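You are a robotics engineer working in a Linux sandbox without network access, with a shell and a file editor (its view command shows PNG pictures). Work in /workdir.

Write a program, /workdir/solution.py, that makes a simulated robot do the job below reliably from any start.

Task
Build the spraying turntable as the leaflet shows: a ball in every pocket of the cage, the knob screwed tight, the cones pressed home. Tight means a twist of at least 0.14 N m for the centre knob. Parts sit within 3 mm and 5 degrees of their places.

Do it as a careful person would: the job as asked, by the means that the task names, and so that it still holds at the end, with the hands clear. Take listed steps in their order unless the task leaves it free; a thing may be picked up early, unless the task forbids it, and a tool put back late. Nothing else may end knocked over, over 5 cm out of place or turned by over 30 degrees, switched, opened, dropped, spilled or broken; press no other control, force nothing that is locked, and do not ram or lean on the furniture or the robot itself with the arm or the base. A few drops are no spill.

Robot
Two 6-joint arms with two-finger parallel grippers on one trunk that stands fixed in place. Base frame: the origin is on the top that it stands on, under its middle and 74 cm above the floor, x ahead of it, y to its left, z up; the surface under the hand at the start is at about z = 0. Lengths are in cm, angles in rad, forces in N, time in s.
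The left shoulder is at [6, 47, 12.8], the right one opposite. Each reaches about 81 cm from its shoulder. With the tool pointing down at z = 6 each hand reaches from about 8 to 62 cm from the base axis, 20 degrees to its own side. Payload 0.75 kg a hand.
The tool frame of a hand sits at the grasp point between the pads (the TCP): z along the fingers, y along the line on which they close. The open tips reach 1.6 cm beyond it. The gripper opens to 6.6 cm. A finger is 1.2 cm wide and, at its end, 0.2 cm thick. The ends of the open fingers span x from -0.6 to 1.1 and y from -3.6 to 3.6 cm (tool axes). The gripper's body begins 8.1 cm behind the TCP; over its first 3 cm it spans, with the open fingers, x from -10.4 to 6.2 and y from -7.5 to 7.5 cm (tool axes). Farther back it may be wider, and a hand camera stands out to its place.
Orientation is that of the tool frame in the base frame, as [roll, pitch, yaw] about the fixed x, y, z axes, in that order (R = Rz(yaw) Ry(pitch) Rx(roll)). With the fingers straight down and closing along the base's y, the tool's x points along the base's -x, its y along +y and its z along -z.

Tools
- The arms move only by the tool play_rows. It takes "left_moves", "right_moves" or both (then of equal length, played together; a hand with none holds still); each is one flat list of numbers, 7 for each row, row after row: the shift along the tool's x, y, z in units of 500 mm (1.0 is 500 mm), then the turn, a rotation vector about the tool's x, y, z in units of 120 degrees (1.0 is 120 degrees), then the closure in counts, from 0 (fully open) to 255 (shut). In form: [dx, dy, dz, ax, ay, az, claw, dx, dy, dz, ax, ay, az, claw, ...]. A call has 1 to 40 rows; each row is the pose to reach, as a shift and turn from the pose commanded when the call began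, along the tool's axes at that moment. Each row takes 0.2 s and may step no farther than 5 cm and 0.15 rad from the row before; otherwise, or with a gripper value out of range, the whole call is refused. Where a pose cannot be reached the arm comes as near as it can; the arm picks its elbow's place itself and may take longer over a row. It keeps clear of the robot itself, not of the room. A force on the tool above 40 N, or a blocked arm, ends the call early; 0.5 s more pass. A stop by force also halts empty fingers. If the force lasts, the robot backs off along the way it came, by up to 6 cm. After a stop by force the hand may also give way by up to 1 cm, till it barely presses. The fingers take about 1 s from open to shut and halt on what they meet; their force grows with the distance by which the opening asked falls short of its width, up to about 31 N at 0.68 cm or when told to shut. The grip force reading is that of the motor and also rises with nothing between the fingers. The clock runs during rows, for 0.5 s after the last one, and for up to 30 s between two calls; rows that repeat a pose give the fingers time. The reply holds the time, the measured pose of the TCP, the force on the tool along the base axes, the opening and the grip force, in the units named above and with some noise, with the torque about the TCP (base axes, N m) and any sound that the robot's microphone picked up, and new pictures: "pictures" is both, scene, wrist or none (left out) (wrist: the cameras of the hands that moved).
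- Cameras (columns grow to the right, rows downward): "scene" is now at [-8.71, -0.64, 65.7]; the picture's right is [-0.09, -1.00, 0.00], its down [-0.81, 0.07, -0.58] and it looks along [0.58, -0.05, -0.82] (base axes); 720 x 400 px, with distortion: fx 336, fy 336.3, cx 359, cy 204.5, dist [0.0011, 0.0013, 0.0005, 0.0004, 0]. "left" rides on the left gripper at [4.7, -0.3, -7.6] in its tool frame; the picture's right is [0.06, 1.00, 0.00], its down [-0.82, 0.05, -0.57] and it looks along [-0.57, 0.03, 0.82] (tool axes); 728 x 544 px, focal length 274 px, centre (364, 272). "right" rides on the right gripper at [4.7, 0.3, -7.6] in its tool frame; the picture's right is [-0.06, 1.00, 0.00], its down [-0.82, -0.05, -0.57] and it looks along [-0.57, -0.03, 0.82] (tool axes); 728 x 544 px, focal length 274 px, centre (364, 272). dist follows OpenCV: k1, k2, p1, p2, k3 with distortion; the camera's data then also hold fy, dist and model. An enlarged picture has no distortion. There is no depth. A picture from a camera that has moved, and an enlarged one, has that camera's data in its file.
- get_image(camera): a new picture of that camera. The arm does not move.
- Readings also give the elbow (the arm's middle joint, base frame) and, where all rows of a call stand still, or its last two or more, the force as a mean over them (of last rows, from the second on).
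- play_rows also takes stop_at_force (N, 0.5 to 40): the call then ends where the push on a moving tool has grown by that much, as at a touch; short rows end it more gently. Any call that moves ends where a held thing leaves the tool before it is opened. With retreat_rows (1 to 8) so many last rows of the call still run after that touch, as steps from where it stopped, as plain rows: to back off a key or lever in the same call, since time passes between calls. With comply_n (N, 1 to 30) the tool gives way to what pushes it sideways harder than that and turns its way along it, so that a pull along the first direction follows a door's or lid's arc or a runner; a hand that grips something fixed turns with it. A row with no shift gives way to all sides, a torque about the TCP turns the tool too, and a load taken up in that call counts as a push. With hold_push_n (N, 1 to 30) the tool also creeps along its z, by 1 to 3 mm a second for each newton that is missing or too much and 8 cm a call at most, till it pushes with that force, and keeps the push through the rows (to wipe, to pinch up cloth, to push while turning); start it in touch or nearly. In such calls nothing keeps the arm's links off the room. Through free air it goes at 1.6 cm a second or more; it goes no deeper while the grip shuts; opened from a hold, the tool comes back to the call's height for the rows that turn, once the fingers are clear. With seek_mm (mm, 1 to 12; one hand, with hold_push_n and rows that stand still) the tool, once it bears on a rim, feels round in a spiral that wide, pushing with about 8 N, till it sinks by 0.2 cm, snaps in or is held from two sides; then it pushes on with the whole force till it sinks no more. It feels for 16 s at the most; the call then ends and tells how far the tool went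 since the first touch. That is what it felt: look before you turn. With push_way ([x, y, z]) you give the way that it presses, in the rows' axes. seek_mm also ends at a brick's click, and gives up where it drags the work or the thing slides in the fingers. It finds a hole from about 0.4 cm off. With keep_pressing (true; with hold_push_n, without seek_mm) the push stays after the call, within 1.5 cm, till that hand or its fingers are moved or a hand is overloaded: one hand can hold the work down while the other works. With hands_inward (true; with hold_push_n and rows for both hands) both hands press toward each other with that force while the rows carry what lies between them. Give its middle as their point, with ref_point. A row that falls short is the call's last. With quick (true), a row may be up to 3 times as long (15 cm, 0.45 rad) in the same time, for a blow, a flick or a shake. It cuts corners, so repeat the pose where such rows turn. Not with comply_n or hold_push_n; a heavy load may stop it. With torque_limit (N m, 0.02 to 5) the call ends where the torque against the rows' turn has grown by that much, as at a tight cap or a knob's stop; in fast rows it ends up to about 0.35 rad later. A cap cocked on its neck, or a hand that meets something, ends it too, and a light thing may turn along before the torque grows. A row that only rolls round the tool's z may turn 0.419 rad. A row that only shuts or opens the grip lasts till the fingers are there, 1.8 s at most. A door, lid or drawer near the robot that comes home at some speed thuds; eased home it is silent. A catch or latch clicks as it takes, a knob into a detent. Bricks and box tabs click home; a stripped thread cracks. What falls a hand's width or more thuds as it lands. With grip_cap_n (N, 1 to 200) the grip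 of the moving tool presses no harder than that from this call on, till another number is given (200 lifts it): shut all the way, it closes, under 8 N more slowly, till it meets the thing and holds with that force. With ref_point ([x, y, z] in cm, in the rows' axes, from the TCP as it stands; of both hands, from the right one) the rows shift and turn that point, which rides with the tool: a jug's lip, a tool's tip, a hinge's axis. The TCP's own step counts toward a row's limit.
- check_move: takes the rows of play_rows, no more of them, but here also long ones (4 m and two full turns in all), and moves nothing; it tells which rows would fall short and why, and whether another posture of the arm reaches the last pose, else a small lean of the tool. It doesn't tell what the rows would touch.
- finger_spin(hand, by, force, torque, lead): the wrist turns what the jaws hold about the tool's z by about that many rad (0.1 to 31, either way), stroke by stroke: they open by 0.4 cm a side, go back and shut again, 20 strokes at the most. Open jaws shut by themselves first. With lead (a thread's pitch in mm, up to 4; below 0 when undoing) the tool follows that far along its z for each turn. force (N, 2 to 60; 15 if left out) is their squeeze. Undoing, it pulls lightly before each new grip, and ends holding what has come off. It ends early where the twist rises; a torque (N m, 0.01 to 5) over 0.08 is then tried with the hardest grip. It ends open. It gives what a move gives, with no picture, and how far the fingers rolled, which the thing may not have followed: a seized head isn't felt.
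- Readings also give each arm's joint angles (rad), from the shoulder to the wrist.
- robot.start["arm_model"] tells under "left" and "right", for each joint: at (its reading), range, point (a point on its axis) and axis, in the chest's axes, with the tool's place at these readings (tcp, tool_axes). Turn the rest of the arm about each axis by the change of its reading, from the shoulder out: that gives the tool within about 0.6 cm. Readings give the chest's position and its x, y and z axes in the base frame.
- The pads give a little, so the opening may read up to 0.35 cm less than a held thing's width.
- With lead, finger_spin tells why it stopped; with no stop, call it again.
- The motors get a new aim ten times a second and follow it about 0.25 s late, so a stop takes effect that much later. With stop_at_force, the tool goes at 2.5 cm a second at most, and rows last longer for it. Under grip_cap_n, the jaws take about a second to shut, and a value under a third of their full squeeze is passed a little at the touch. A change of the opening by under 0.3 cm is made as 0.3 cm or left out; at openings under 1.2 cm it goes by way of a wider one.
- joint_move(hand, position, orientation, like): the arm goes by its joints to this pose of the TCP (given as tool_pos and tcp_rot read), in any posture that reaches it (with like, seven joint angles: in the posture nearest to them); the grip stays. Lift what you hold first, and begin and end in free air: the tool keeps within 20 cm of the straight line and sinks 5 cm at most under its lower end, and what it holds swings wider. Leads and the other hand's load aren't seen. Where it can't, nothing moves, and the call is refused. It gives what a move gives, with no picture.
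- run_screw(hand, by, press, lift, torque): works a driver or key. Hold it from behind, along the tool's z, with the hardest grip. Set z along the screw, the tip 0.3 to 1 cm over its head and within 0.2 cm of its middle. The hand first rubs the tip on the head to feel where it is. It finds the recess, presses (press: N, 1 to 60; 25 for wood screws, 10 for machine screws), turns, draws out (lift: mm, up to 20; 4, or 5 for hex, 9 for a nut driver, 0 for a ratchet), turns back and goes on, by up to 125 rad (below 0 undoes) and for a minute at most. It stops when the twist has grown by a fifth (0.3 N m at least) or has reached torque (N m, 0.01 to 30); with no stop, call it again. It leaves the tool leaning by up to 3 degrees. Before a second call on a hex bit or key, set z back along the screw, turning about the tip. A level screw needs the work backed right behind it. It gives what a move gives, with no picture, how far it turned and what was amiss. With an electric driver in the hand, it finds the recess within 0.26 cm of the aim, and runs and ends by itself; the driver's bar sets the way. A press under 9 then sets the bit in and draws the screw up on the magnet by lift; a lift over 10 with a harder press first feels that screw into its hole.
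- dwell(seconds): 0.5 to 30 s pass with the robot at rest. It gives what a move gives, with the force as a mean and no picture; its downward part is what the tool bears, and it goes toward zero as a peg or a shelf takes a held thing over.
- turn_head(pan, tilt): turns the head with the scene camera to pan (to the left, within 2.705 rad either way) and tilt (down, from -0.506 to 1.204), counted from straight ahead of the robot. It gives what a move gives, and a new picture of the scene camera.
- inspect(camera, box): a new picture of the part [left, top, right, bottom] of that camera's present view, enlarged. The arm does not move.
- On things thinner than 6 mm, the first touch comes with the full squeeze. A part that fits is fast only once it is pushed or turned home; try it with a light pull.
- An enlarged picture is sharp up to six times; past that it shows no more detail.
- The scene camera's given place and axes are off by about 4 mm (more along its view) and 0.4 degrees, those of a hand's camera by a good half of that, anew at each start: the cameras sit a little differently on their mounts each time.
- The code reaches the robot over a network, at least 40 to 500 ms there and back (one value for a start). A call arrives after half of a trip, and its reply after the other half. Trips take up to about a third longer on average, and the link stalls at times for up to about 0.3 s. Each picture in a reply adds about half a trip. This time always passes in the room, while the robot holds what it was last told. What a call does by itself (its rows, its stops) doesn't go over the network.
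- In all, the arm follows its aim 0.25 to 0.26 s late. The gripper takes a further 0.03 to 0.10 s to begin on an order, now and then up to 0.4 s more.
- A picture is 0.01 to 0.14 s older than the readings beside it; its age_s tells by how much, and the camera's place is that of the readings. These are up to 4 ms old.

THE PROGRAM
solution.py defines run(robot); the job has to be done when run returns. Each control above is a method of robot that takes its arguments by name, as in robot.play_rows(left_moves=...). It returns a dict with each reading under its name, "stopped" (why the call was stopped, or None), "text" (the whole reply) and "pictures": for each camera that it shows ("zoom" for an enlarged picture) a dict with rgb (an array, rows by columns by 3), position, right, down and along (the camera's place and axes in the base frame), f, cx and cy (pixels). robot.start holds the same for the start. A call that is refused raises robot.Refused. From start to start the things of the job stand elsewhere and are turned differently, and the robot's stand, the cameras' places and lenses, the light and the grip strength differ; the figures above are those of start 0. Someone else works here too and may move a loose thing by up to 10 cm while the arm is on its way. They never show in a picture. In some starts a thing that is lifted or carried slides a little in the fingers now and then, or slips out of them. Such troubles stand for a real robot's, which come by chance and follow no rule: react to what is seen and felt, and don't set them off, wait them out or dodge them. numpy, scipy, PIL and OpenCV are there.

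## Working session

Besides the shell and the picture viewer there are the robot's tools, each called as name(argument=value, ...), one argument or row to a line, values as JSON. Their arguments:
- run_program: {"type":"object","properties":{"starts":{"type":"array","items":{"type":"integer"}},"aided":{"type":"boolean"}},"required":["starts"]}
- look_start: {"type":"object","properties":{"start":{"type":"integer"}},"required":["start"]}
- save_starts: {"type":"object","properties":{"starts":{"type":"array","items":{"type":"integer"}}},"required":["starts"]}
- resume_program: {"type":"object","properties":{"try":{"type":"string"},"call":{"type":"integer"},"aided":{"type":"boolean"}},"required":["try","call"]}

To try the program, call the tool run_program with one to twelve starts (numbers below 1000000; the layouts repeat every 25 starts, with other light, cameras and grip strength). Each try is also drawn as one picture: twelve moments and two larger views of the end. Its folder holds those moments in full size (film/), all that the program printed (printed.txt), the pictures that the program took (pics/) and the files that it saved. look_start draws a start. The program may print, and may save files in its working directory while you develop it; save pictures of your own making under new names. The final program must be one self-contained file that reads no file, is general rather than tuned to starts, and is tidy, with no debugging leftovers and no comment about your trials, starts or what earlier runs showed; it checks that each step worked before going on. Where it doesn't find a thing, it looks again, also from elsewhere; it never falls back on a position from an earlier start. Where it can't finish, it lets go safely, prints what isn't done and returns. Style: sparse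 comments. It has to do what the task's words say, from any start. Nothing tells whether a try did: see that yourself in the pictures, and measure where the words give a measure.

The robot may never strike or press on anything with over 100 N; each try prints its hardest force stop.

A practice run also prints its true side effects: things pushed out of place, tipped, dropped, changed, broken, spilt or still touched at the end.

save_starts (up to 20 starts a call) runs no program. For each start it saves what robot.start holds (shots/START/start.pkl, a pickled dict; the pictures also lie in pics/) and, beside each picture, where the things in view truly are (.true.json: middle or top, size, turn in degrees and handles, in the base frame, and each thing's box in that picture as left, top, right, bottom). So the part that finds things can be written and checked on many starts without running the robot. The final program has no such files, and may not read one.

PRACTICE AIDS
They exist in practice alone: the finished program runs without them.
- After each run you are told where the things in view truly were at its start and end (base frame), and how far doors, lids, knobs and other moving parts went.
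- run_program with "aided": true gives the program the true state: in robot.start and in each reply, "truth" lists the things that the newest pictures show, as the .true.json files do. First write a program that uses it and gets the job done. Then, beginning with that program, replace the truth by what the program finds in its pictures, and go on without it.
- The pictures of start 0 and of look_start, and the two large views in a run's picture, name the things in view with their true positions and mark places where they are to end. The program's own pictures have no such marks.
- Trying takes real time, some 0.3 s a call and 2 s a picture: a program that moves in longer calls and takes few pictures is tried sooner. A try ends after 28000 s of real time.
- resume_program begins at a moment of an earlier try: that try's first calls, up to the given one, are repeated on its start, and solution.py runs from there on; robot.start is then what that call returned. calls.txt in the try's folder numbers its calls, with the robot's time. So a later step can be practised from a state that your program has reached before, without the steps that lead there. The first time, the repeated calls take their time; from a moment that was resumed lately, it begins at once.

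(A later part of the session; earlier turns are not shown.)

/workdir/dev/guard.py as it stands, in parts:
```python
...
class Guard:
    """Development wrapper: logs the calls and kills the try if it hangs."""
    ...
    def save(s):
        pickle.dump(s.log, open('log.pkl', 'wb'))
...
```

```bash
cd /workdir; cat dev/shapes.py dev/kin.py dev/guard.py dev/mont.py; cat dev/an9.py; cat solution.py
```

```text
from vis import *
LIGHT, BLUE = np.ones(3) / 3, np.array([-0.7, 0, 0.7])
YELLOW, GREEN = np.array([0.4, 0.3, -0.7]), np.array([-1.2, 2.4, -1.2])
def ring(n, r):
    a = np.arange(n) * 2 * np.pi / n
    return r * np.c_[np.cos(a), np.sin(a)]
POCKETS, SOCKETS = ring(8, 6.4), ring(4, 6.8)
BASE = Shape([(0, 0, 0, 9.5, 1.4, 9.5), (0, 0, 1.4, 0.75, 6.7, 0.75), (0, 0, 6.7, 0.4, 7.6, 0.4)],
             [(0, 0, 1.4, 5.49, -LIGHT), (0, 0, 1.4, 7.31, LIGHT)], -GREEN, 1)
CAGE = Shape([(0, 0, 0, 8.3, 0.9, 8.3), (0, 0, 0.9, 1.9, 2.4, 1.9)],
             [(x, y, 0.9, 1.27, -BLUE) for x, y in POCKETS] + [(0, 0, 2.4, 0.82, -LIGHT)], BLUE, 1)
PLATTER = Shape([(0, 0, 0, 9.8, 0.9, 9.8), (0, 0, 0.9, 1.9, 2.7, 1.9)] + [(x, y, 0.9, 1.2, 2.0, 1.2) for x, y in SOCKETS],
                [(x, y, 2.0, r, cue) for x, y in SOCKETS for r, cue in ((0.535, -LIGHT), (1.19, LIGHT))]
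                + [(0, 0, 2.7, 0.8, -LIGHT), (0, 0, 2.7, 1.91, LIGHT), (0, 0, 0.9, 9.8, LIGHT)])
from vis import *

def turns(axis, angle):
    return turn(np.multiply.outer(angle, axis))

class Chain:
    """Six-joint arm with a spherical wrist, measured off the robot's own arm model."""

    def __init__(self, start, hand):
        model = start['arm_model'][hand]
        used = [0, 1, 3, 4, 5, 6]
        axes = np.array(start['chest axes']).T
        at, self.limits = np.array(model['at'])[used], np.array(model['range'])[used]
        point = np.array(model['point'])[used] @ axes.T + start['chest position']
        axis = unit(np.array(model['axis'])[used] @ axes.T)
        tcp = axes @ model['tcp'] + start['chest position']
        self.shoulder, self.side = point[1], np.sign(axis[0, 2])
        upper, fore = point[2] - point[1], point[4] - point[2]
        self.upper, self.fore, self.hand = np.linalg.norm(upper), np.linalg.norm(fore), np.linalg.norm(tcp - point[4])
        self.lean = np.arctan2(upper @ np.cross(axis[1], Z), upper[2]) - at[1]
        self.bend = np.arctan2(fore @ np.cross(axis[1], Z), fore[2]) - at[1] - at[2]
        self.flip = np.sign(axis[[3, 5]] * 1.0 @ np.c_[fore, tcp - point[4]]).diagonal()

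    def links(self, q):
        """Tool pose, joint axes and points on them, for one posture or many."""
        q = np.asarray(q, float)
        R1 = turns(Z, self.side * q[..., 0])
        R2 = R1 @ turns(Y, q[..., 1] + self.lean)
        R3 = R1 @ turns(Y, q[..., 1] + q[..., 2] + self.bend)
        R4 = R3 @ turns(Z, self.flip[0] * q[..., 3])
        R5 = R4 @ turns(Y, q[..., 4])
        elbow = self.shoulder + self.upper * R2[..., 2]
        wrist = elbow + self.fore * R3[..., 2]
        T = np.zeros(q.shape[:-1] + (4, 4))
        T[..., :3, :3] = R5 @ turns(Z, self.flip[1] * q[..., 5])
        T[..., :3, 3], T[..., 3, 3] = wrist + self.hand * R5[..., 2], 1
        axes = np.stack([self.side * R1[..., 2], R1[..., 1], R1[..., 1], self.flip[0] * R3[..., 2], R4[..., 1], self.flip[1] * R5[..., 2]], -2)
        shoulder = np.broadcast_to(self.shoulder, elbow.shape)
        return T, axes, np.stack([shoulder, shoulder, elbow, wrist, wrist, wrist], -2)

    def forward(self, q):
        return self.links(q)[0]

    def jacobian(self, q):
        T, axes, points = self.links(q)
        return np.r_[np.cross(axes, T[:3, 3] - points).T, axes.T]

    def inverse(self, T):
        """Elbow-up, wrist-bent-down posture for one pose or many; NaN out of reach."""
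        R = T[..., :3, :3]
        w = T[..., :3, 3] - self.hand * R[..., 2] - self.shoulder
        heading, d = np.arctan2(w[..., 1], w[..., 0]), np.linalg.norm(w, axis=-1)
        cos = (d ** 2 - self.upper ** 2 - self.fore ** 2) / (2 * self.upper * self.fore)
        knee = np.arccos(np.clip(cos, -1, 1))
        rise = np.arccos(w[..., 2] / d) - np.arctan2(self.fore * np.sin(knee), self.upper + self.fore * np.cos(knee))
        M = np.swapaxes(turns(Z, heading) @ turns(Y, rise + knee), -1, -2) @ R
        q = np.stack([self.side * heading, rise - self.lean, knee + self.lean - self.bend,
                      self.flip[0] * np.arctan2(M[..., 1, 2], M[..., 0, 2]), np.arccos(np.clip(M[..., 2, 2], -1, 1)),
                      self.flip[1] * np.arctan2(M[..., 2, 1], -M[..., 2, 0])], -1)
        return np.where((abs(cos) < 1)[..., None], q, np.nan)
import os, sys, threading, time, traceback, pickle
class Guard:
    """Development wrapper: logs the calls and kills the try if it hangs."""
    def __init__(s, robot, total=2400, idle=120):
        s.robot, s.start, s.Refused = robot, robot.start, robot.Refused
        s.t0 = s.last = time.time(); s.busy = False; s.log = [('start', {}, robot.start)]
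        main = threading.current_thread().ident
        def watch():
            while True:
                time.sleep(2)
                now = time.time()
                if now - s.t0 > total or (not s.busy and now - s.last > idle):
                    print('WATCHDOG', ''.join(traceback.format_stack(sys._current_frames()[main])[-6:]), flush=True)
                    s.save(); os._exit(3)
        threading.Thread(target=watch, daemon=True).start()
    def save(s):
        pickle.dump(s.log, open('log.pkl', 'wb'))
    def __getattr__(s, name):
        def call(**k):
            s.busy = True
            try: r = getattr(s.robot, name)(**k)
            finally: s.busy = False; s.last = time.time()
            s.log.append((name, k, r)); return r
        return call
import sys,cv2,numpy as np
def mont(files,cols,out,scale=1):
    ims=[cv2.imread(f) if isinstance(f,str) else f for f in files]
    if scale!=1: ims=[cv2.resize(i,None,fx=scale,fy=scale,interpolation=cv2.INTER_AREA if scale<1 else cv2.INTER_CUBIC) for i in ims]
    h=max(i.shape[0] for i in ims);w=max(i.shape[1] for i in ims)
    rows=(len(ims)+cols-1)//cols
    M=np.zeros((rows*h,cols*w,3),np.uint8)
    for k,i in enumerate(ims):
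        M[k//cols*h:k//cols*h+i.shape[0],k%cols*w:k%cols*w+i.shape[1]]=i
    cv2.imwrite(out,M)
if __name__=='__main__':
    mont(sys.argv[4:],int(sys.argv[2]),sys.argv[1],float(sys.argv[3]))
from an2 import *
from an3 import handview
from scipy.optimize import minimize
P5=pics(L5); byi={i:(c,z,p,r) for i,c,z,p,r in P5 if c!='scene'}
def pair(i,h='right'):
    c,z,p,r=byi[i]; T=tool(r,h); E=inv(T)@frame(T[:3,3]+[.1,.6,-.4],turn(np.radians([.3,-1.3,0]))@T[:3,:3])
    v,H,T=handview(p,r,h,E); w=View(byi[i+1][2],H); w.body.T=v.body.T
    return v,w,H
ims=[]
B=Shape([(0,0,-1.2,9.5,0,9.5)],[(0,0,0,5.5,-LIGHT),(0,0,0,7.3,LIGHT),(0,0,0,9.5,-GREEN)]); b=Body(frame((32,-1,0)))
for i in (13,15):
    v,w,H=pair(i); print(fit([(v,B,b),(w,B,b)],(20,12,6,3,2)))
    im=draw(w,[(Shape([(0,0,0,.75,4.9,.75),(0,0,4.9,.75,5.3,.45),(0,0,5.3,.4,6.4,.4)],[(0,0,6.4,.3,LIGHT)],LIGHT),b)]); ims.append(im)
    if i==13:
        ims.append(draw(v,[(Shape([(0,0,-1.2,9.5,0,9.5)],[(0,0,-1.2,9.5,LIGHT),(0,0,0,9.5,LIGHT)]),b)],3)[:544,700:1428])
def cone(t):
    a,bb,rt,rp,rq,zq=t
    return Shape([(0,0,0,rq,zq,rp),(0,0,zq,rp,a,rp),(0,0,a,1.3,bb,1.3),(0,0,bb,1.3,5.18,rt),(0,0,5.18,rt,5.3,rt*.5)],[],YEL)
t=np.array([.9,2.5,.2,.5,.4,.3]); S=[]
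def axis_frame(p,a):
    x=unit(np.cross([0.01,0.013,1],a)); return frame(p,np.array([x,np.cross(a,x),a]).T)
for i,(ctr,yaw,tilt) in ((5,([47.7,-8.1,1.3],90,90)),(7,([47.7,-8.1,1.3],90,90)),(9,([47.7,-8.1,1.3],90,90)),(11,([47.7,-8.1,1.3],90,90)),(3,([38.2,-32.9,1.1],60,112))):
    if i not in byi or i+1 not in byi: continue
    v,w,H=pair(i); H.spread[:]=0; best=None
    m=((w.rgb@YEL)>50).astype(np.uint8); n,lab,st,cen=cv2.connectedComponentsWithStats(m); k=1+st[1:,4].argmax(); ctr=w.on_level(cen[k],1.3)
    for yaw in range(0,360,30):
        a=np.array([np.cos(np.radians(yaw)),np.sin(np.radians(yaw)),0]); c=Body(axis_frame(ctr-2.3*a,a),[1,1,1,.4,.4,0])
        q=fit([(w,cone(t),c)],(40,25,15,8,4,2))[0]
        if best is None or q[0]>best[0][0]: best=q,c
    print(i,best[0],best[1].T[:3,2:].T); S.append((w,best[1]))
def cost(t):
    e=0
    for w,c in S:
        fit([(w,cone(t),c)],(3,)); o=trace(w,cone(t),c,4); e+=(np.log(1+o[3]**2).sum()+3*(o[4]-len(o[3])))/o[4]
    return e
r=minimize(cost,t,method='Powell',options=dict(maxfev=250,xtol=.01,direc=np.eye(6)*.05)); print(r.x,r.fun,cost(t)); cost(r.x)
ims.append(draw(S[1][0],[(cone(r.x),S[1][1])]))
mont(ims,2,'m1.png')
import sys; sys.path.insert(0,'/workdir/dev')
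from kin import *
from guard import Guard
import pickle
DOWN=np.diag([-1.,1,-1])
def run(robot):
    robot=Guard(robot,total=500,idle=30)
    h='right'; c=Chain(robot.start,h); out=[]
    st={}
    def go(q,n=1,hold=0,claw=0,**k):
        T0=c.forward(st['q']); rows=[]
        for T in list(c.forward(np.linspace(st['q'],q,n+1))[1:])+[c.forward(q)]*hold:
            t=twist(inv(T0)@T); rows+=[*(t[:3]/50),*(t[3:]/np.radians(120)),claw]
        st['q']=q.copy(); r=robot.play_rows(right_moves=[float(x) for x in rows],**k)
        out.append((q.copy(),c.inverse(frame(r['right_tool_pos'],Rotation.from_euler('xyz',r['right_tcp_rot']).as_matrix())),np.array(r['right_joint angles'])[[0,1,3,4,5,6]],r['right_ft_force'],r['right_moment']))
        return r
    try:
        robot.joint_move(hand='left',position=[36,47,32],orientation=[np.pi,0,np.pi])
        T=frame([30,-4,14],turn(Z)@DOWN); st['q']=q0=c.inverse(T)
        robot.joint_move(hand=h,position=T[:3,3].tolist(),orientation=Rotation.from_matrix(T[:3,:3]).as_euler('xyz').tolist())
        amp=np.array([.012,.03,.025,.012,.016,.012])
        tri=np.r_[np.arange(1,11),np.arange(9,-11,-1),np.arange(-9,1)]/10
        for t in tri: go(q0+amp*t)
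        for t in tri: go(q0+amp*t*[1,0,0,1,1,1])
        for t in tri: go(q0+amp*t*[0,1,0,0,0,0])
        for t in tri[::2]: go(q0+amp*t,n=4,hold=2)
        go(q0)
        for k in range(4): go(q0,hold=10)
        for claw in (60,120,160,200,255,200,120,60,0):
            r=go(q0,claw=claw,pictures='wrist' if claw in (120,255) else 'none'); print(claw,r['right_width'],r['right_grasp_force'],r['clock'])
    finally:
        pickle.dump(out,open('steps.pkl','wb')); robot.save()
```

View /workdir/start0/pics/000_scene.png

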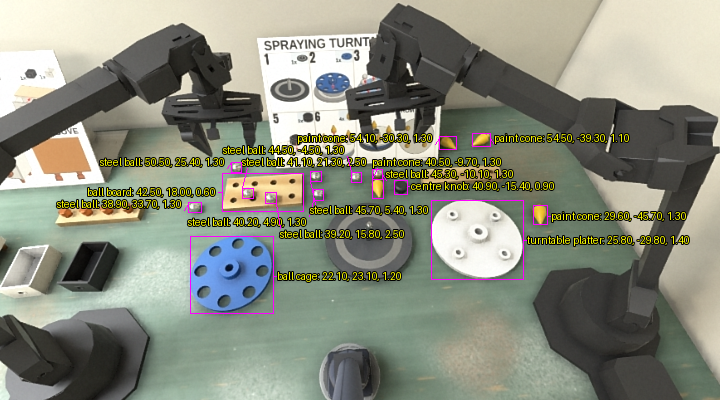

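```bash
cd /workdir; cat dev/an7.py dev/an3.py dev/an2.py; ls runs/007_start3 runs/007_start3/pics | head -80; ls shots/3 shots/3/pics; cat shots/3/pics/*scene.true.json | head -c 3000
```

```text
from an4 import *
D=pickle.load(open('poses.pkl','rb'))
def adj(T):
    R=T[:3,:3]; return np.block([[R,np.zeros((3,3))],[np.zeros((3,3)),R]])
def feats(c,d):
    q=d['q']; J=c.jacobian(q); T=d['T']; lv=levers(c,q); _,axes,pts=c.links(q)
    r=T[:3,3]-c.shoulder; Bm=np.eye(6); Bm[:3,3:]=np.cross(np.eye(3),r).T
    F={'offs':J*.05,'mount':adj(T)*([.3]*3+[.005]*3),'base':Bm*([.5]*3+[.01]*3),'sag':np.c_[J*lv[:,2],J[:,1:2]*lv[1,0]]*.1,
       'mountrot':adj(T)[:,3:]*.05,'sincos':np.c_[J*np.sin(q),J*np.cos(q)]*.02,'sin2':np.c_[J*np.sin(2*q),J*np.cos(2*q)]*.01,'lin':J*q*.02,'dirs':J*d['dirs']*.005,'play':J*np.tanh(lv[:,2]/.01)*.01}
    def link(j,Rl):
        M=np.zeros((6,6)); M[:3,:3]=Rl*.3; M[3:,3:]=Rl*.02; M[:3,3:]=np.cross(Rl.T,T[:3,3]-pts[j]).T*.02; return M
    fr=lambda a,b: np.array([a,b,np.cross(a,b)]).T
    F['l1']=link(0,fr(axes[0],axes[1])); F['l2']=link(2,fr(axes[1],unit(pts[2]-pts[1]))); F['l3']=link(3,fr(axes[2],axes[3])); F['l4']=link(4,fr(axes[3],axes[4])); F['l5']=link(4,fr(axes[4],axes[5]))
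    F['worldrot']=np.r_[np.zeros((3,3)),np.eye(3)]*.05
    F['rotonly']=np.r_[np.zeros((3,6)),J[3:]]*.05
    return F
def score(key,names,verbose=False):
    s,h=key; data=D[key]; FF=FE[key]
    A=np.array([adj(d['T']).T@np.hstack([F[n] for n in names]) for d,F in zip(data,FF)])
    y=np.array([adj(d['T']).T@np.r_[d['H'][:3,3]-d['T'][:3,3],rotvec(d['H']@inv(d['T']))] for d in data])
    Li=np.array([np.linalg.cholesky(np.linalg.inv(d['cov']+np.diag([.02]*3+[.001]*3)**2)).T for d in data]); w=np.ones(len(data))
    for it in range(5):
        Aw=(Li@A*w[:,None,None]).reshape(-1,A.shape[-1]); yw=(np.einsum('nij,nj->ni',Li,y)*w[:,None]).ravel(); x=np.linalg.solve(Aw.T@Aw+np.eye(A.shape[-1]),Aw.T@yw); res=y-A@x
        m=(np.einsum('nij,nj->ni',Li,res)**2).sum(1); w=1/np.sqrt(1+m/15)
    if verbose: return res,x
    return np.log(1+m/15).sum()*15+x@x+np.linalg.slogdet(Aw.T@Aw+np.eye(A.shape[-1]))[1],np.median(abs(res),0)*1.48*[10,10,10,57,57,57]
keys=((3,'left'),(7,'right'),(7,'left'))
FE={k:[feats(Chain(LOGS[k[0]][0][2],k[1]),d) for d in D[k]] for k in keys}
if __name__=='__main__':
    names=['offs','mount']
    for it in range(6):
        c=sorted((sum(score(k,names+[n])[0] for k in keys),n) for n in FE[keys[0]][0] if n not in names)
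        names.append(c[0][1]); print([(n,int(v)) for v,n in c[:4]],[score(k,names)[1] for k in keys])
    res,x=score(keys[1],names[:4],True)
    for d,r in list(zip(D[keys[1]],res))[:0]: print(d['q'],d['n'],r*[10,10,10,57,57,57],d['doubt']*[10,10,10,57,57,57])
from an2 import *
P4=pics(L4); P5=pics(L5)
# a first estimate of the constant turn in the tool frame
def handview(p,r,h,err=np.eye(4),spread=(1,1,1,.1,.1,.1)):
    T=tool(r,h); H=Body(T@err,spread); v=View(p); v.body.T=inv(T)@v.body.T; v.body.parent=H
    return v,H,T
def search(p,r,h,sh,b,errs):
    best=None
    for e in errs:
        v,H,T=handview(p,r,h,e); q=fit([(v,sh,b)],(20,14,9,5,3,2))[0]
        if best is None or q[0]>best[0][0]: best=q,v,H,T
    return best
def tune(make,t,sights,b,steps=(.04,.02,.01)):
    t=np.array(t,float)
    for it in range(6):
        # gauss-newton on shape parameters, poses eliminated
        A=np.zeros((len(t),len(t))); g=np.zeros(len(t))
        for v,H in sights:
            sh=make(t); fit([(v,sh,b)],(3,2))
            P,uv,n,off,_=trace(v,sh,b,2.5)
            # associate with rims
            def res(x):
                s2=make(t+x[6:]); out=np.zeros(len(P)); Q=P.copy()
                for (x0,y0,z0,r0,_),(x1,y1,z1,r1,_) in zip(sh.rims,s2.rims):
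                    m=(abs(np.hypot(P[:,0]-x0,P[:,1]-y0)-r0)<1e-6)&(abs(P[:,2]-z0)<1e-6)
                    Q[m]=(P[m]-[x0,y0,z0])*r1/r0+[x1,y1,z1]
                return ((uv-v.project(apply(b.world()@frame(x[:3],turn(x[3:6])),Q)))*n).sum(1)
            e=res(np.zeros(6+len(t))); J=np.array([(res(np.eye(6+len(t))[k]*1e-4)-e)/1e-4 for k in range(6+len(t))]).T
            w=1/(1+(e/.6)**2)**2; HH=J.T@(J*w[:,None])+np.eye(J.shape[1])*1e-3; gg=-J.T@(w*e)
            S=HH[6:,:6]@np.linalg.inv(HH[:6,:6]); A+=HH[6:,6:]-S@HH[:6,6:]; g+=gg[6:]-S@gg[:6]
        t+=np.linalg.solve(A+np.eye(len(t))*20,g)
    print(make.__name__,t,np.sqrt(np.diag(np.linalg.inv(A+np.eye(len(t))))))
    return t
if __name__=='__main__':
    errs=[frame(R=turn(np.radians([a,c,0]))) for a in (-4,0,4) for c in (-4,0,4)]
    for make,t,pos,yaw,hand,sel in ((base,(1,5.5,7.3),(32,-1,0),0,'right',lambda p:abs(p[0]-31)<3 and abs(p[1]+2)<6),(platter,(.8,6.8,1.9,1.2,.5,2.0,.85),(19.8,-27.3,0),8,'right',lambda p:abs(p[0]-21)<6 and abs(p[1]+27)<4),(cage,(.8,6.4,1.35,2.0,.85),(23.7,30.4,0),147,'left',lambda p:abs(p[0]-24)<4 and abs(p[1]-29)<4)):
        b=Body(frame(pos,turn(Z*np.radians(yaw)))); S=[]; info=[]
        for tag,P in (('4',P4),('5',P5)):
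            for i,c,z,p,r in P:
                if c==hand and not z and i>0 and sel(r[hand+'_tool_pos']):
                    q,v,H,T=search(p,r,hand,make(t),b,errs); info.append((tag,i,r,v,H,T))
                    if q[1]>.3: S.append((v,H))
        t=tune(make,t,S,b)
        for tag,i,r,v,H,T in info:
            q=fit([(v,make(t),b)],(3,2))[0]
            print(tag,i,r[hand+'_tool_pos'],'q',np.round(r[hand+'_joint angles'],2)[[4,5,6]],'%d %.2f'%q,'dp',(H.T[:3,3]-T[:3,3]).round(2),'world',np.degrees(rotvec(H.T@inv(T))).round(1),'tool',np.degrees(rotvec(inv(T)@H.T)).round(1))
import sys,pickle; sys.path.insert(0,'/workdir/dev')
from vis import *
from mont import mont
from scipy.optimize import least_squares
np.set_printoptions(suppress=True,linewidth=200,precision=3)
L4=pickle.load(open('/workdir/runs/004_start11/log.pkl','rb')); L5=pickle.load(open('/workdir/runs/005_start11/log.pkl','rb'))
def tool(r,h): return frame(r[h+'_tool_pos'],Rotation.from_euler('xyz',r[h+'_tcp_rot']).as_matrix())
def pics(L):
    out=[]
    for i,(n,k,r) in enumerate(L):
        for c,p in r.get('pictures',{}).items():
            out.append((i,k.get('camera',c),c=='zoom',p,r))
    return out
LIGHT=np.ones(3)/3; BLUE=np.array([-.7,0,.7]); YEL=np.array([.4,.3,-.7]); GREEN=np.array([-1.2,2.4,-1.2])
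def base(t):
    h,r1,r2=t
    return Shape([(0,0,0,9.5,h,9.5),(0,0,h,.75,6.3,.75),(0,0,6.3,.4,7.6,.4)],[(0,0,h,r1,-LIGHT),(0,0,h,r2,LIGHT),(0,0,h,9.5,-GREEN)])
def ring(n,r): return [(r*np.cos(a),r*np.sin(a)) for a in np.arange(n)*2*np.pi/n]
def cage(t):
    h,R,rp,rh,rb=t
    return Shape([(0,0,0,8.3,h,8.3),(0,0,h,rh,2.4,rh)],[(x,y,h,rp,-BLUE) for x,y in ring(8,R)]+[(0,0,2.4,rb,-BLUE),(0,0,h,8.3,BLUE),(0,0,2.4,rh,LIGHT)])
def platter(t):
    h,R,hs,rs,rp,rh,rb=t
    return Shape([(0,0,0,9.8,h,9.8),(0,0,h,rh,2.7,rh)]+[(x,y,h,rs,hs,rs) for x,y in ring(4,R)],[(x,y,hs,rp,-LIGHT) for x,y in ring(4,R)]+[(x,y,hs,rs,LIGHT) for x,y in ring(4,R)]+[(0,0,2.7,rb,-LIGHT),(0,0,2.7,rh,LIGHT),(0,0,h,9.8,LIGHT)])
if __name__=='__main__':
    P4=pics(L4)
    ims=[]
    for (i,c,z,p,r),(sh,pos,yaw) in zip([q for q in P4 if q[2]],((base((1,5.5,7.2)),(30.4,-4.4,0),0),(cage((.8,6.3,1.35,2.1,.85)),(23.7,30.4,0),147),(platter((.9,6.6,1.9,1.15,.52,2.1,.85)),(19.8,-27.3,0),-37))):
        v=View(p); b=Body(frame(pos,turn(Z*np.radians(yaw))),[1,1,1,.05,.05,.5])
        for a in ([0] if yaw==0 else np.radians([0,22.5,45])):
            b=Body(frame(pos,turn(Z*(a+np.radians(yaw)))),[1,1,1,.05,.05,.5])
            q=fit([(v,sh,b)],(25,15,10,6,3,2)); print(q,b.T[:3,3],np.degrees(rotvec(b.T)),b.doubt)
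            if a==0 or q[0][1]>best: best=q[0][1]; im=draw(v,[(sh,b)])
        ims.append(im)
    mont(ims,2,'dev/m1.png')
runs/007_start3:
calls.txt
film
film.png
log.pkl
pics
printed.txt
solution.py

runs/007_start3/pics:
000_left.json
000_left.png
000_right.json
000_right.png
000_scene.json
000_scene.png
003_scene.json
003_scene.png
004_scene.json
004_scene.png
005_zoom.json
005_zoom.png
006_zoom.json
006_zoom.png
007_zoom.json
007_zoom.png
008_zoom.json
008_zoom.png
009_zoom.json
009_zoom.png
010_zoom.json
010_zoom.png
012_right.json
012_right.png
014_right.json
014_right.png
015_right.json
015_right.png
021_right.json
021_right.png
022_right.json
022_right.png
023_right.json
023_right.png
025_right.json
025_right.png
026_right.json
026_right.png
032_right.json
032_right.png
033_right.json
033_right.png
034_right.json
034_right.png
036_right.json
036_right.png
037_right.json
037_right.png
043_right.json
043_right.png
044_right.json
044_right.png
046_right.json
046_right.png
048_right.json
048_right.png
049_right.json
049_right.png
055_right.json
055_right.png
056_right.json
056_right.png
062_left.json
062_left.png
063_left.json
063_left.png
065_left.json
065_left.png
071_left.json
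071_left.png
shots/3:
pics
start.pkl

shots/3/pics:
000_left.json
000_left.png
000_left.true.json
000_right.json
000_right.png
000_right.true.json
000_scene.json
000_scene.png
000_scene.true.json
{"time_s": 0.0, "things": [{"name": "ball cage", "centre": [27.5, 22.7, 1.2], "size": [16.6, 16.6, 2.4], "yaw": 68.0, "tilt": 0, "foot_top_z": [0.0, 2.4], "box": [230, 233, 291, 288]}, {"name": "turntable platter", "centre": [22.8, -30.2, 1.4], "size": [19.6, 19.6, 2.7], "yaw": -95.0, "tilt": 0, "foot_top_z": [0.0, 2.7], "box": [414, 224, 485, 287]}, {"name": "steel ball", "centre": [47.1, 28.1, 2.2], "size": [2.5, 2.5, 2.5], "yaw": 157.0, "tilt": 13, "foot_top_z": [0.6, 3.7], "box": [245, 199, 254, 206]}, {"name": "steel ball", "centre": [53.9, 25.1, 1.3], "size": [2.5, 2.5, 2.5], "yaw": -22.0, "tilt": 0, "foot_top_z": [0.0, 2.5], "box": [259, 185, 266, 192]}, {"name": "steel ball", "centre": [33.1, 37.5, 1.3], "size": [2.5, 2.5, 2.5], "yaw": 42.0, "tilt": 0, "foot_top_z": [0.0, 2.5], "box": [205, 241, 215, 249]}, {"name": "steel ball", "centre": [45.4, 13.4, 2.5], "size": [2.5, 2.5, 2.5], "yaw": -149.0, "tilt": 0, "foot_top_z": [1.2, 3.7], "box": [291, 198, 299, 206]}, {"name": "steel ball", "centre": [43.4, 37.8, 1.3], "size": [2.5, 2.5, 2.5], "yaw": -36.0, "tilt": 0, "foot_top_z": [0.0, 2.5], "box": [212, 213, 221, 220]}, {"name": "steel ball", "centre": [50.9, 37.7, 1.3], "size": [2.5, 2.5, 2.5], "yaw": 59.0, "tilt": 0, "foot_top_z": [0.0, 2.5], "box": [218, 195, 227, 202]}, {"name": "steel ball", "centre": [63.0, 30.2, 1.3], "size": [2.5, 2.5, 2.5], "yaw": 140.0, "tilt": 0, "foot_top_z": [0.0, 2.5], "box": [247, 168, 253, 175]}, {"name": "steel ball", "centre": [49.1, 2.7, 1.3], "size": [2.5, 2.5, 2.5], "yaw": 34.0, "tilt": 0, "foot_top_z": [0.0, 2.5]}, {"name": "centre knob",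 "centre": [46.1, -12.3, 0.9], "size": [3.2, 3.1, 1.8], "yaw": -90.0, "tilt": 0, "foot_top_z": [0.0, 1.8], "box": [369, 191, 379, 201]}, {"name": "paint cone", "centre": [41.6, -23.5, 1.3], "size": [2.6, 2.6, 5.3], "yaw": -120.0, "tilt": 90, "foot_top_z": [0.0, 2.6], "box": [402, 197, 418, 206]}, {"name": "paint cone", "centre": [40.0, -31.5, 1.3], "size": [2.6, 2.6, 5.3], "yaw": -145.0, "tilt": 90, "foot_top_z": [0.0, 2.6], "box": [428, 198, 442, 209]}, {"name": "paint cone", "centre": [55.3, -26.2, 1.3], "size": [2.6, 2.6, 5.3], "yaw": 72.0, "tilt": 90, "foot_top_z": [0.0, 2.6], "box": [400, 169, 415, 176]}, {"name": "paint cone", "centre": [65.1, -32.2, 1.1], "size": [2.6, 2.6, 5.3], "yaw": -91.0, "tilt": 112, "foot_top_z": [-1.1, 3.4], "box": [410, 151, 423, 157]}, {"name": "turntable base", "centre": [32.0, -1.0, 3.8], "size": [19.0, 19.0, 7.6], "yaw": -90.0, "tilt": 0, "foot_top_z": [0.0, 7.6], "box": [312, 209, 376, 266]}]}
```

```bash
cd /workdir; python3 dev/mont.py dev/m1.png 2 1 runs/007_start3/pics/004_scene.png runs/007_start3/pics/00[5-9]_zoom.png runs/007_start3/pics/010_zoom.png runs/007_start3/pics/012_right.png; head -20 runs/007_start3/calls.txt
```

```text
1 2.0 s joint_move
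2 3.9 s joint_move
3 5.0 s turn_head
4 5.2 s get_image
5 5.3 s inspect
6 5.4 s inspect
7 5.5 s inspect
8 5.6 s inspect
9 5.8 s inspect
10 5.9 s inspect
11 8.7 s play_rows
12 10.7 s play_rows
13 13.4 s play_rows
14 16.5 s play_rows
15 17.3 s play_rows
16 18.1 s play_rows
17 19.0 s play_rows
18 19.8 s play_rows
19 20.5 s play_rows
20 21.4 s play_rows
```

View /workdir/dev/m1.png

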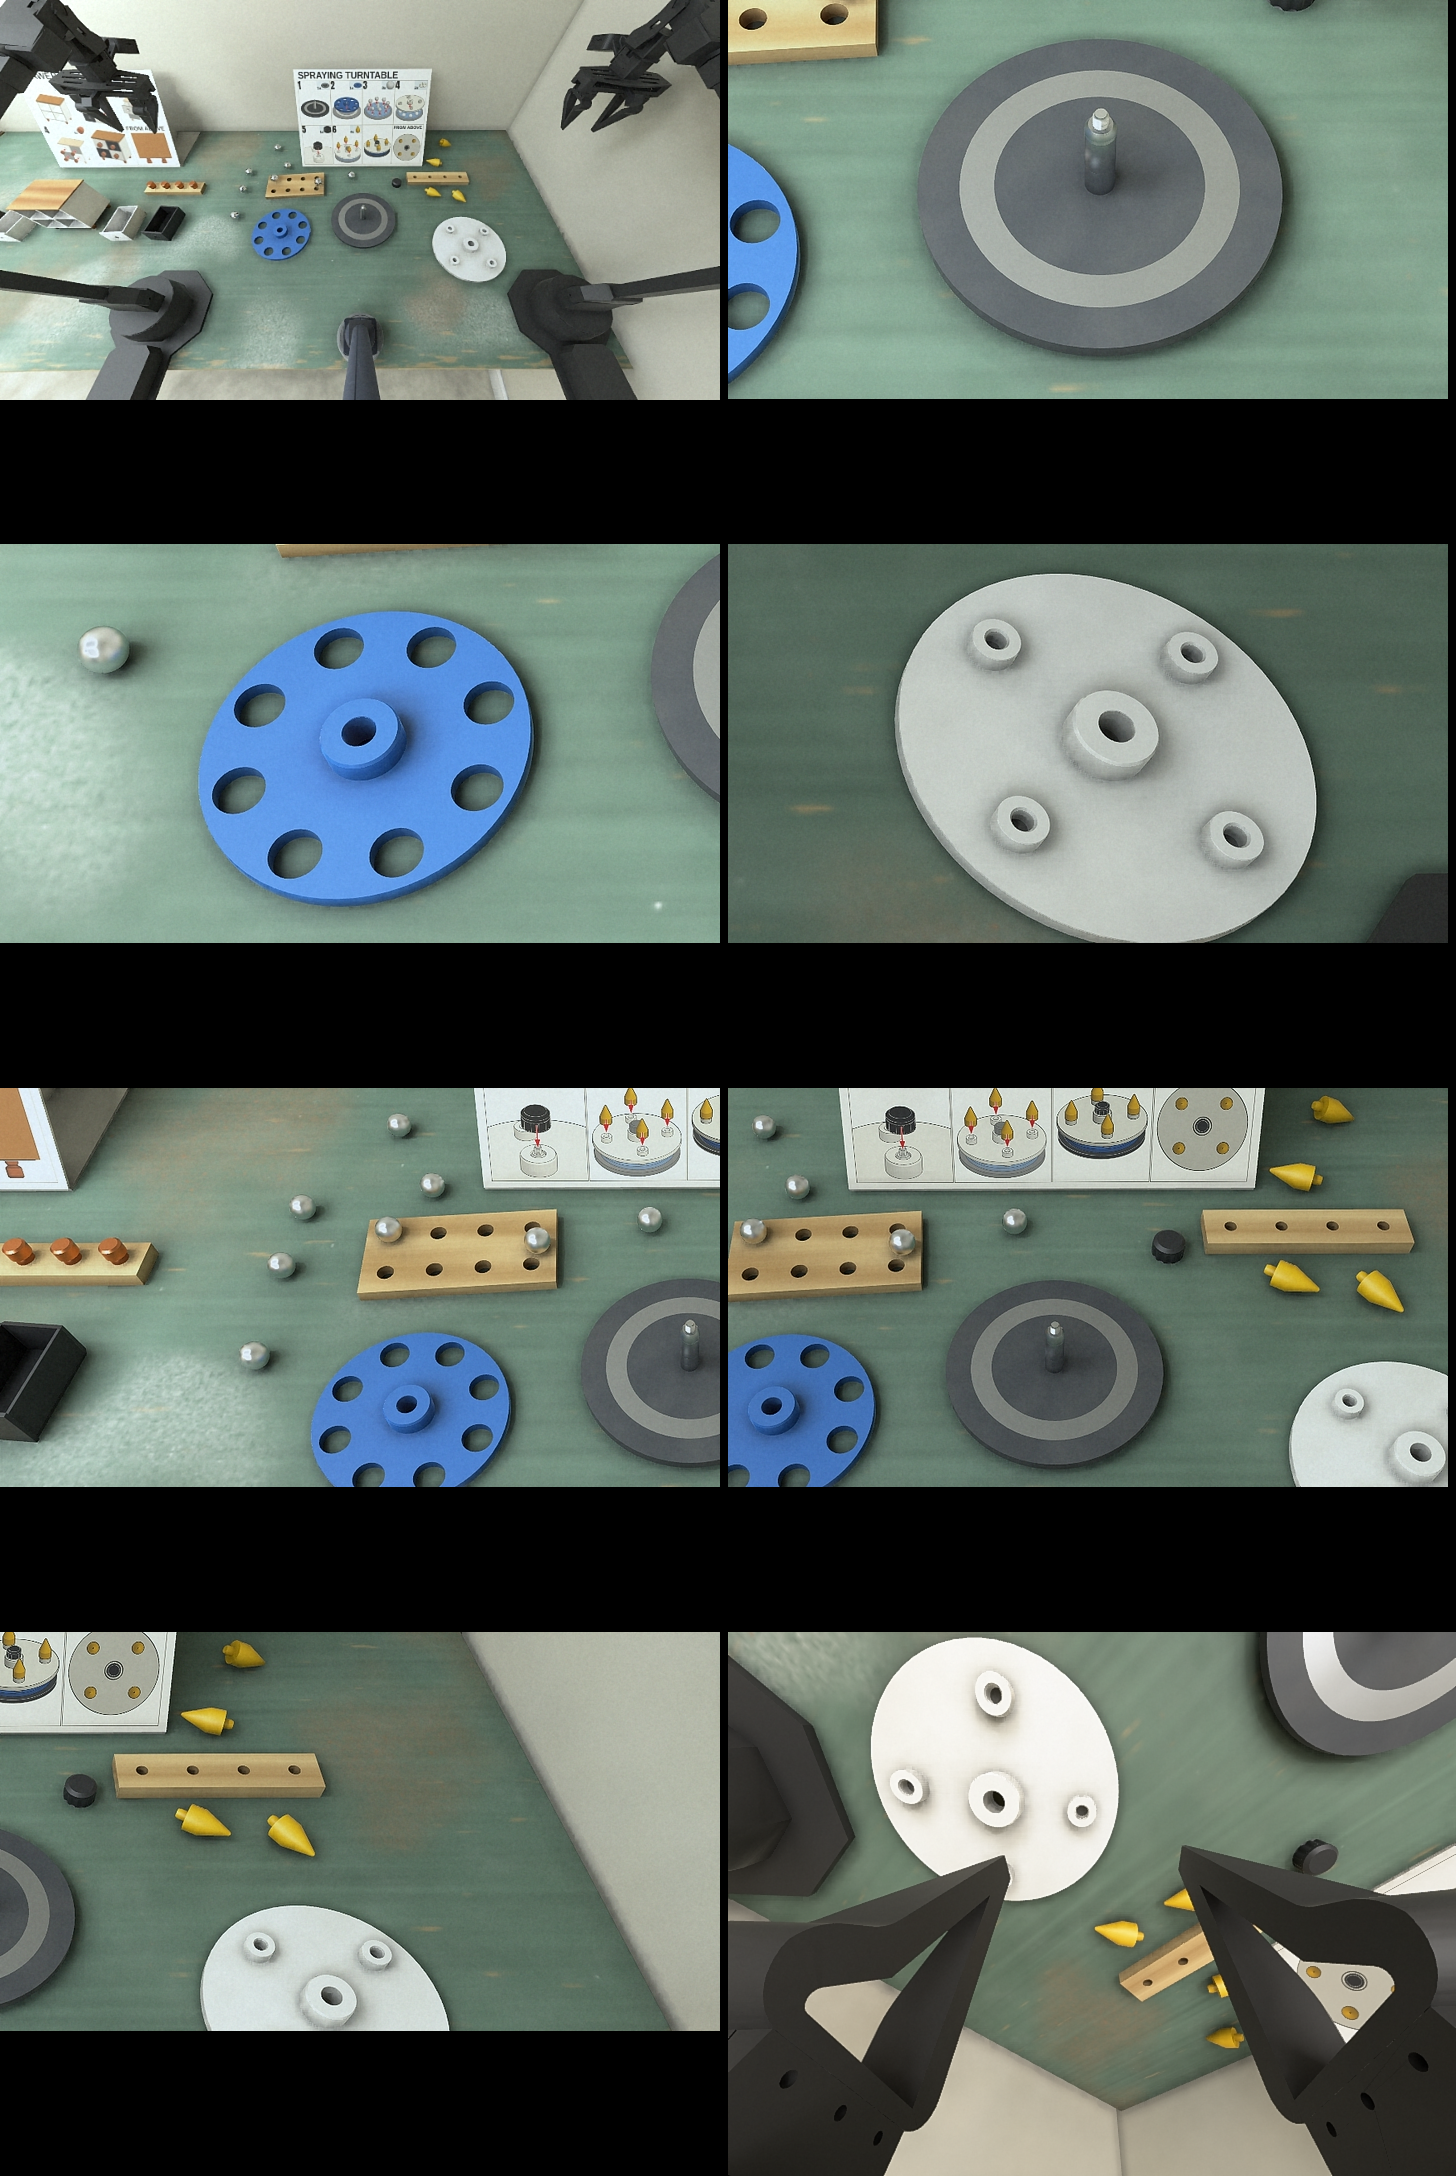

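```bash
cd /workdir; cat > solution.py <<'EOF'
import sys; sys.path.insert(0,'/workdir/dev')
from kin import *
from guard import Guard
def run(robot):
    robot=Guard(robot,total=300,idle=30)
    try:
        robot.joint_move(hand='left',position=[36,50,32],orientation=[np.pi,0,np.pi])
        robot.joint_move(hand='right',position=[36,-45,34],orientation=[np.pi,0,np.pi])
        p=robot.turn_head(pan=0,tilt=0.95)['pictures']['scene']
        f,cx,cy=p['f'],p['cx'],p['cy']
        for v in (-0.31,0.06):
            for u in (-0.98,-0.31,0.34):
                box=[cx+f*u,cy+f*v,cx+f*(u+.72),cy+f*(v+.4)]
                robot.inspect(camera='scene',box=[int(round(b)) for b in np.clip(box,0,[720,400,720,400])])
    finally:
        robot.save()
EOF
python3 - <<'EOF'
import pickle
L=pickle.load(open('/workdir/runs/007_start3/log.pkl','rb'))
for n,k,r in L[3:12]:
    print(n,{a:(b if len(str(b))<80 else '..') for a,b in k.items()},list(r.keys()))
    for c,p in r.get('pictures',{}).items(): print('   ',c,{a:b for a,b in p.items() if a!='rgb'})
print(L[11][2]['text'])
EOF
```

```text
turn_head {'pan': 0, 'tilt': 0.95} ['stopped', 'text', 'clock', 'left_tool_pos', 'left_tcp_rot', 'left_ft_force', 'left_moment', 'left_width', 'left_grasp_force', 'left_joint angles', 'left_elbow', 'right_tool_pos', 'right_tcp_rot', 'right_ft_force', 'right_moment', 'right_width', 'right_grasp_force', 'right_joint angles', 'right_elbow', 'chest position', 'chest axes', 'head pan, tilt', 'truth', 'pictures']
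    scene {'position': array([-8.640e+00, -1.000e-02,  6.575e+01]), 'right': array([-0.0019, -1.    ,  0.    ]), 'down': array([-0.8121,  0.0015, -0.5835]), 'along': array([ 0.5835, -0.0011, -0.8121]), 'f': 252.6, 'cx': 359.0, 'cy': 204.5, 'fy': 252.8, 'dist': array([0.0011, 0.0013, 0.0005, 0.0004, 0.    ]), 'model': 'radial', 'age_s': 0.028}
get_image {'camera': 'scene'} ['stopped', 'text', 'taken', 'truth', 'pictures']
    scene {'position': array([-8.640e+00, -1.000e-02,  6.575e+01]), 'right': array([-0.0018, -1.    ,  0.    ]), 'down': array([-0.8121,  0.0015, -0.5835]), 'along': array([ 0.5835, -0.0011, -0.8121]), 'f': 252.6, 'cx': 359.0, 'cy': 204.5, 'fy': 252.8, 'dist': array([0.0011, 0.0013, 0.0005, 0.0004, 0.    ]), 'model': 'radial', 'age_s': 0.038}
inspect {'camera': 'scene', 'box': [298, 186, 424, 256]} ['stopped', 'text', '5.70 times; it has an f, cx and cy of its own', 'truth', 'pictures']
    zoom {'position': array([-8.640e+00, -1.000e-02,  6.575e+01]), 'right': array([-0.0018, -1.    ,  0.    ]), 'down': array([-0.8121,  0.0015, -0.5835]), 'along': array([ 0.5835, -0.001 , -0.8121]), 'f': 1439.9, 'cx': 348.6, 'cy': 105.3, 'age_s': 0.044}
inspect {'camera': 'scene', 'box': [217, 197, 343, 267]} ['stopped', 'text', '5.69 times; it has an f, cx and cy of its own', 'truth', 'pictures']
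    zoom {'position': array([-8.640e+00, -1.000e-02,  6.575e+01]), 'right': array([-0.0018, -1.    ,  0.    ]), 'down': array([-0.8121,  0.0015, -0.5835]), 'along': array([ 0.5835, -0.001 , -0.8121]), 'f': 1438.2, 'cx': 810.0, 'cy': 42.9, 'age_s': 0.021}
inspect {'camera': 'scene', 'box': [403, 212, 529, 281]} ['stopped', 'text', '5.72 times; it has an f, cx and cy of its own', 'truth', 'pictures']
    zoom {'position': array([-8.640e+00, -1.000e-02,  6.575e+01]), 'right': array([-0.0018, -1.    ,  0.    ]), 'down': array([-0.8121,  0.0015, -0.5835]), 'along': array([ 0.5835, -0.001 , -0.8121]), 'f': 1445.5, 'cx': -251.6, 'cy': -40.8, 'age_s': 0.041}
inspect {'camera': 'scene', 'box': [160, 137, 372, 254]} ['stopped', 'text', '3.40 times; it has an f, cx and cy of its own', 'truth', 'pictures']
    zoom {'position': array([-8.640e+00, -1.000e-02,  6.575e+01]), 'right': array([-0.0018, -1.    ,  0.    ]), 'down': array([-0.8121,  0.0015, -0.5835]), 'along': array([ 0.5835, -0.001 , -0.8121]), 'f': 857.9, 'cx': 675.7, 'cy': 229.9, 'age_s': 0.05}
inspect {'camera': 'scene', 'box': [267, 137, 479, 253]} ['stopped', 'text', '3.40 times; it has an f, cx and cy of its own', 'truth', 'pictures']
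    zoom {'position': array([-8.640e+00, -1.000e-02,  6.575e+01]), 'right': array([-0.0018, -1.    ,  0.    ]), 'down': array([-0.8121,  0.0015, -0.5835]), 'along': array([ 0.5835, -0.001 , -0.8121]), 'f': 857.9, 'cx': 312.6, 'cy': 231.6, 'age_s': 0.037}
inspect {'camera': 'scene', 'box': [373, 137, 586, 253]} ['stopped', 'text', '3.39 times; it has an f, cx and cy of its own', 'truth', 'pictures']
    zoom {'position': array([-8.640e+00, -1.000e-02,  6.575e+01]), 'right': array([-0.0018, -1.    ,  0.    ]), 'down': array([-0.8121,  0.0015, -0.5835]), 'along': array([ 0.5835, -0.001 , -0.8121]), 'f': 856.2, 'cx': -47.6, 'cy': 231.5, 'age_s': 0.023}
play_rows {'right_moves': '..', 'qc': array([0.90191083, 0.20523758, 1.3315901 , 0.        , 1.60458111,
       0.90191083]), 'hand': 'right'} ['stopped', 'text', 'clock', 'left_tool_pos', 'left_tcp_rot', 'left_ft_force', 'left_moment', 'left_width', 'left_grasp_force', 'left_joint angles', 'left_elbow', 'right_tool_pos', 'right_tcp_rot', 'right_ft_force', 'right_moment', 'right_width', 'right_grasp_force', 'right_joint angles', 'right_elbow', "right joints allow a turn about the tool's z of", 'chest position', 'chest axes', 'head pan, tilt', 'truth', 'pictures']
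clock: 8.7
left_tool_pos: [36.3, 46.98, 31.36]
left_tcp_rot: [3.142, -0.019, 3.14]
left_ft_force: [4.8, -0.5, 2.2]
left_moment: [0.05, -0.09, -0.01]
left_width: 6.6
left_grasp_force: 0.0
left_joint angles: [0.0, -0.138, 0.0, 1.44, 0.0, 1.861, -0.002]
left_elbow: [7.79, 47.01, 43.29]
right_tool_pos: [31.58, -14.25, 21.41]
right_tcp_rot: [-3.121, -0.018, -3.14]
right_ft_force: [-4.9, -6.4, -3.1]
right_moment: [-0.15, 0.15, 0.0]
right_width: 6.6
right_grasp_force: 0.1
right_joint angles: [0.908, 0.209, 0.0, 1.346, 0.002, 1.613, 0.904]
right_elbow: [13.4, -37.5, 40.89]
right joints allow a turn about the tool's z of: [2.094, -3.84]
chest position: [0.0, 0.01, 12.8]
chest axes: [[1.0, 0.0, 0.0], [0.0, 1.0, 0.0], [0.0, 0.0, 1.0]]
head pan, tilt: [-0.002, 0.948]
```

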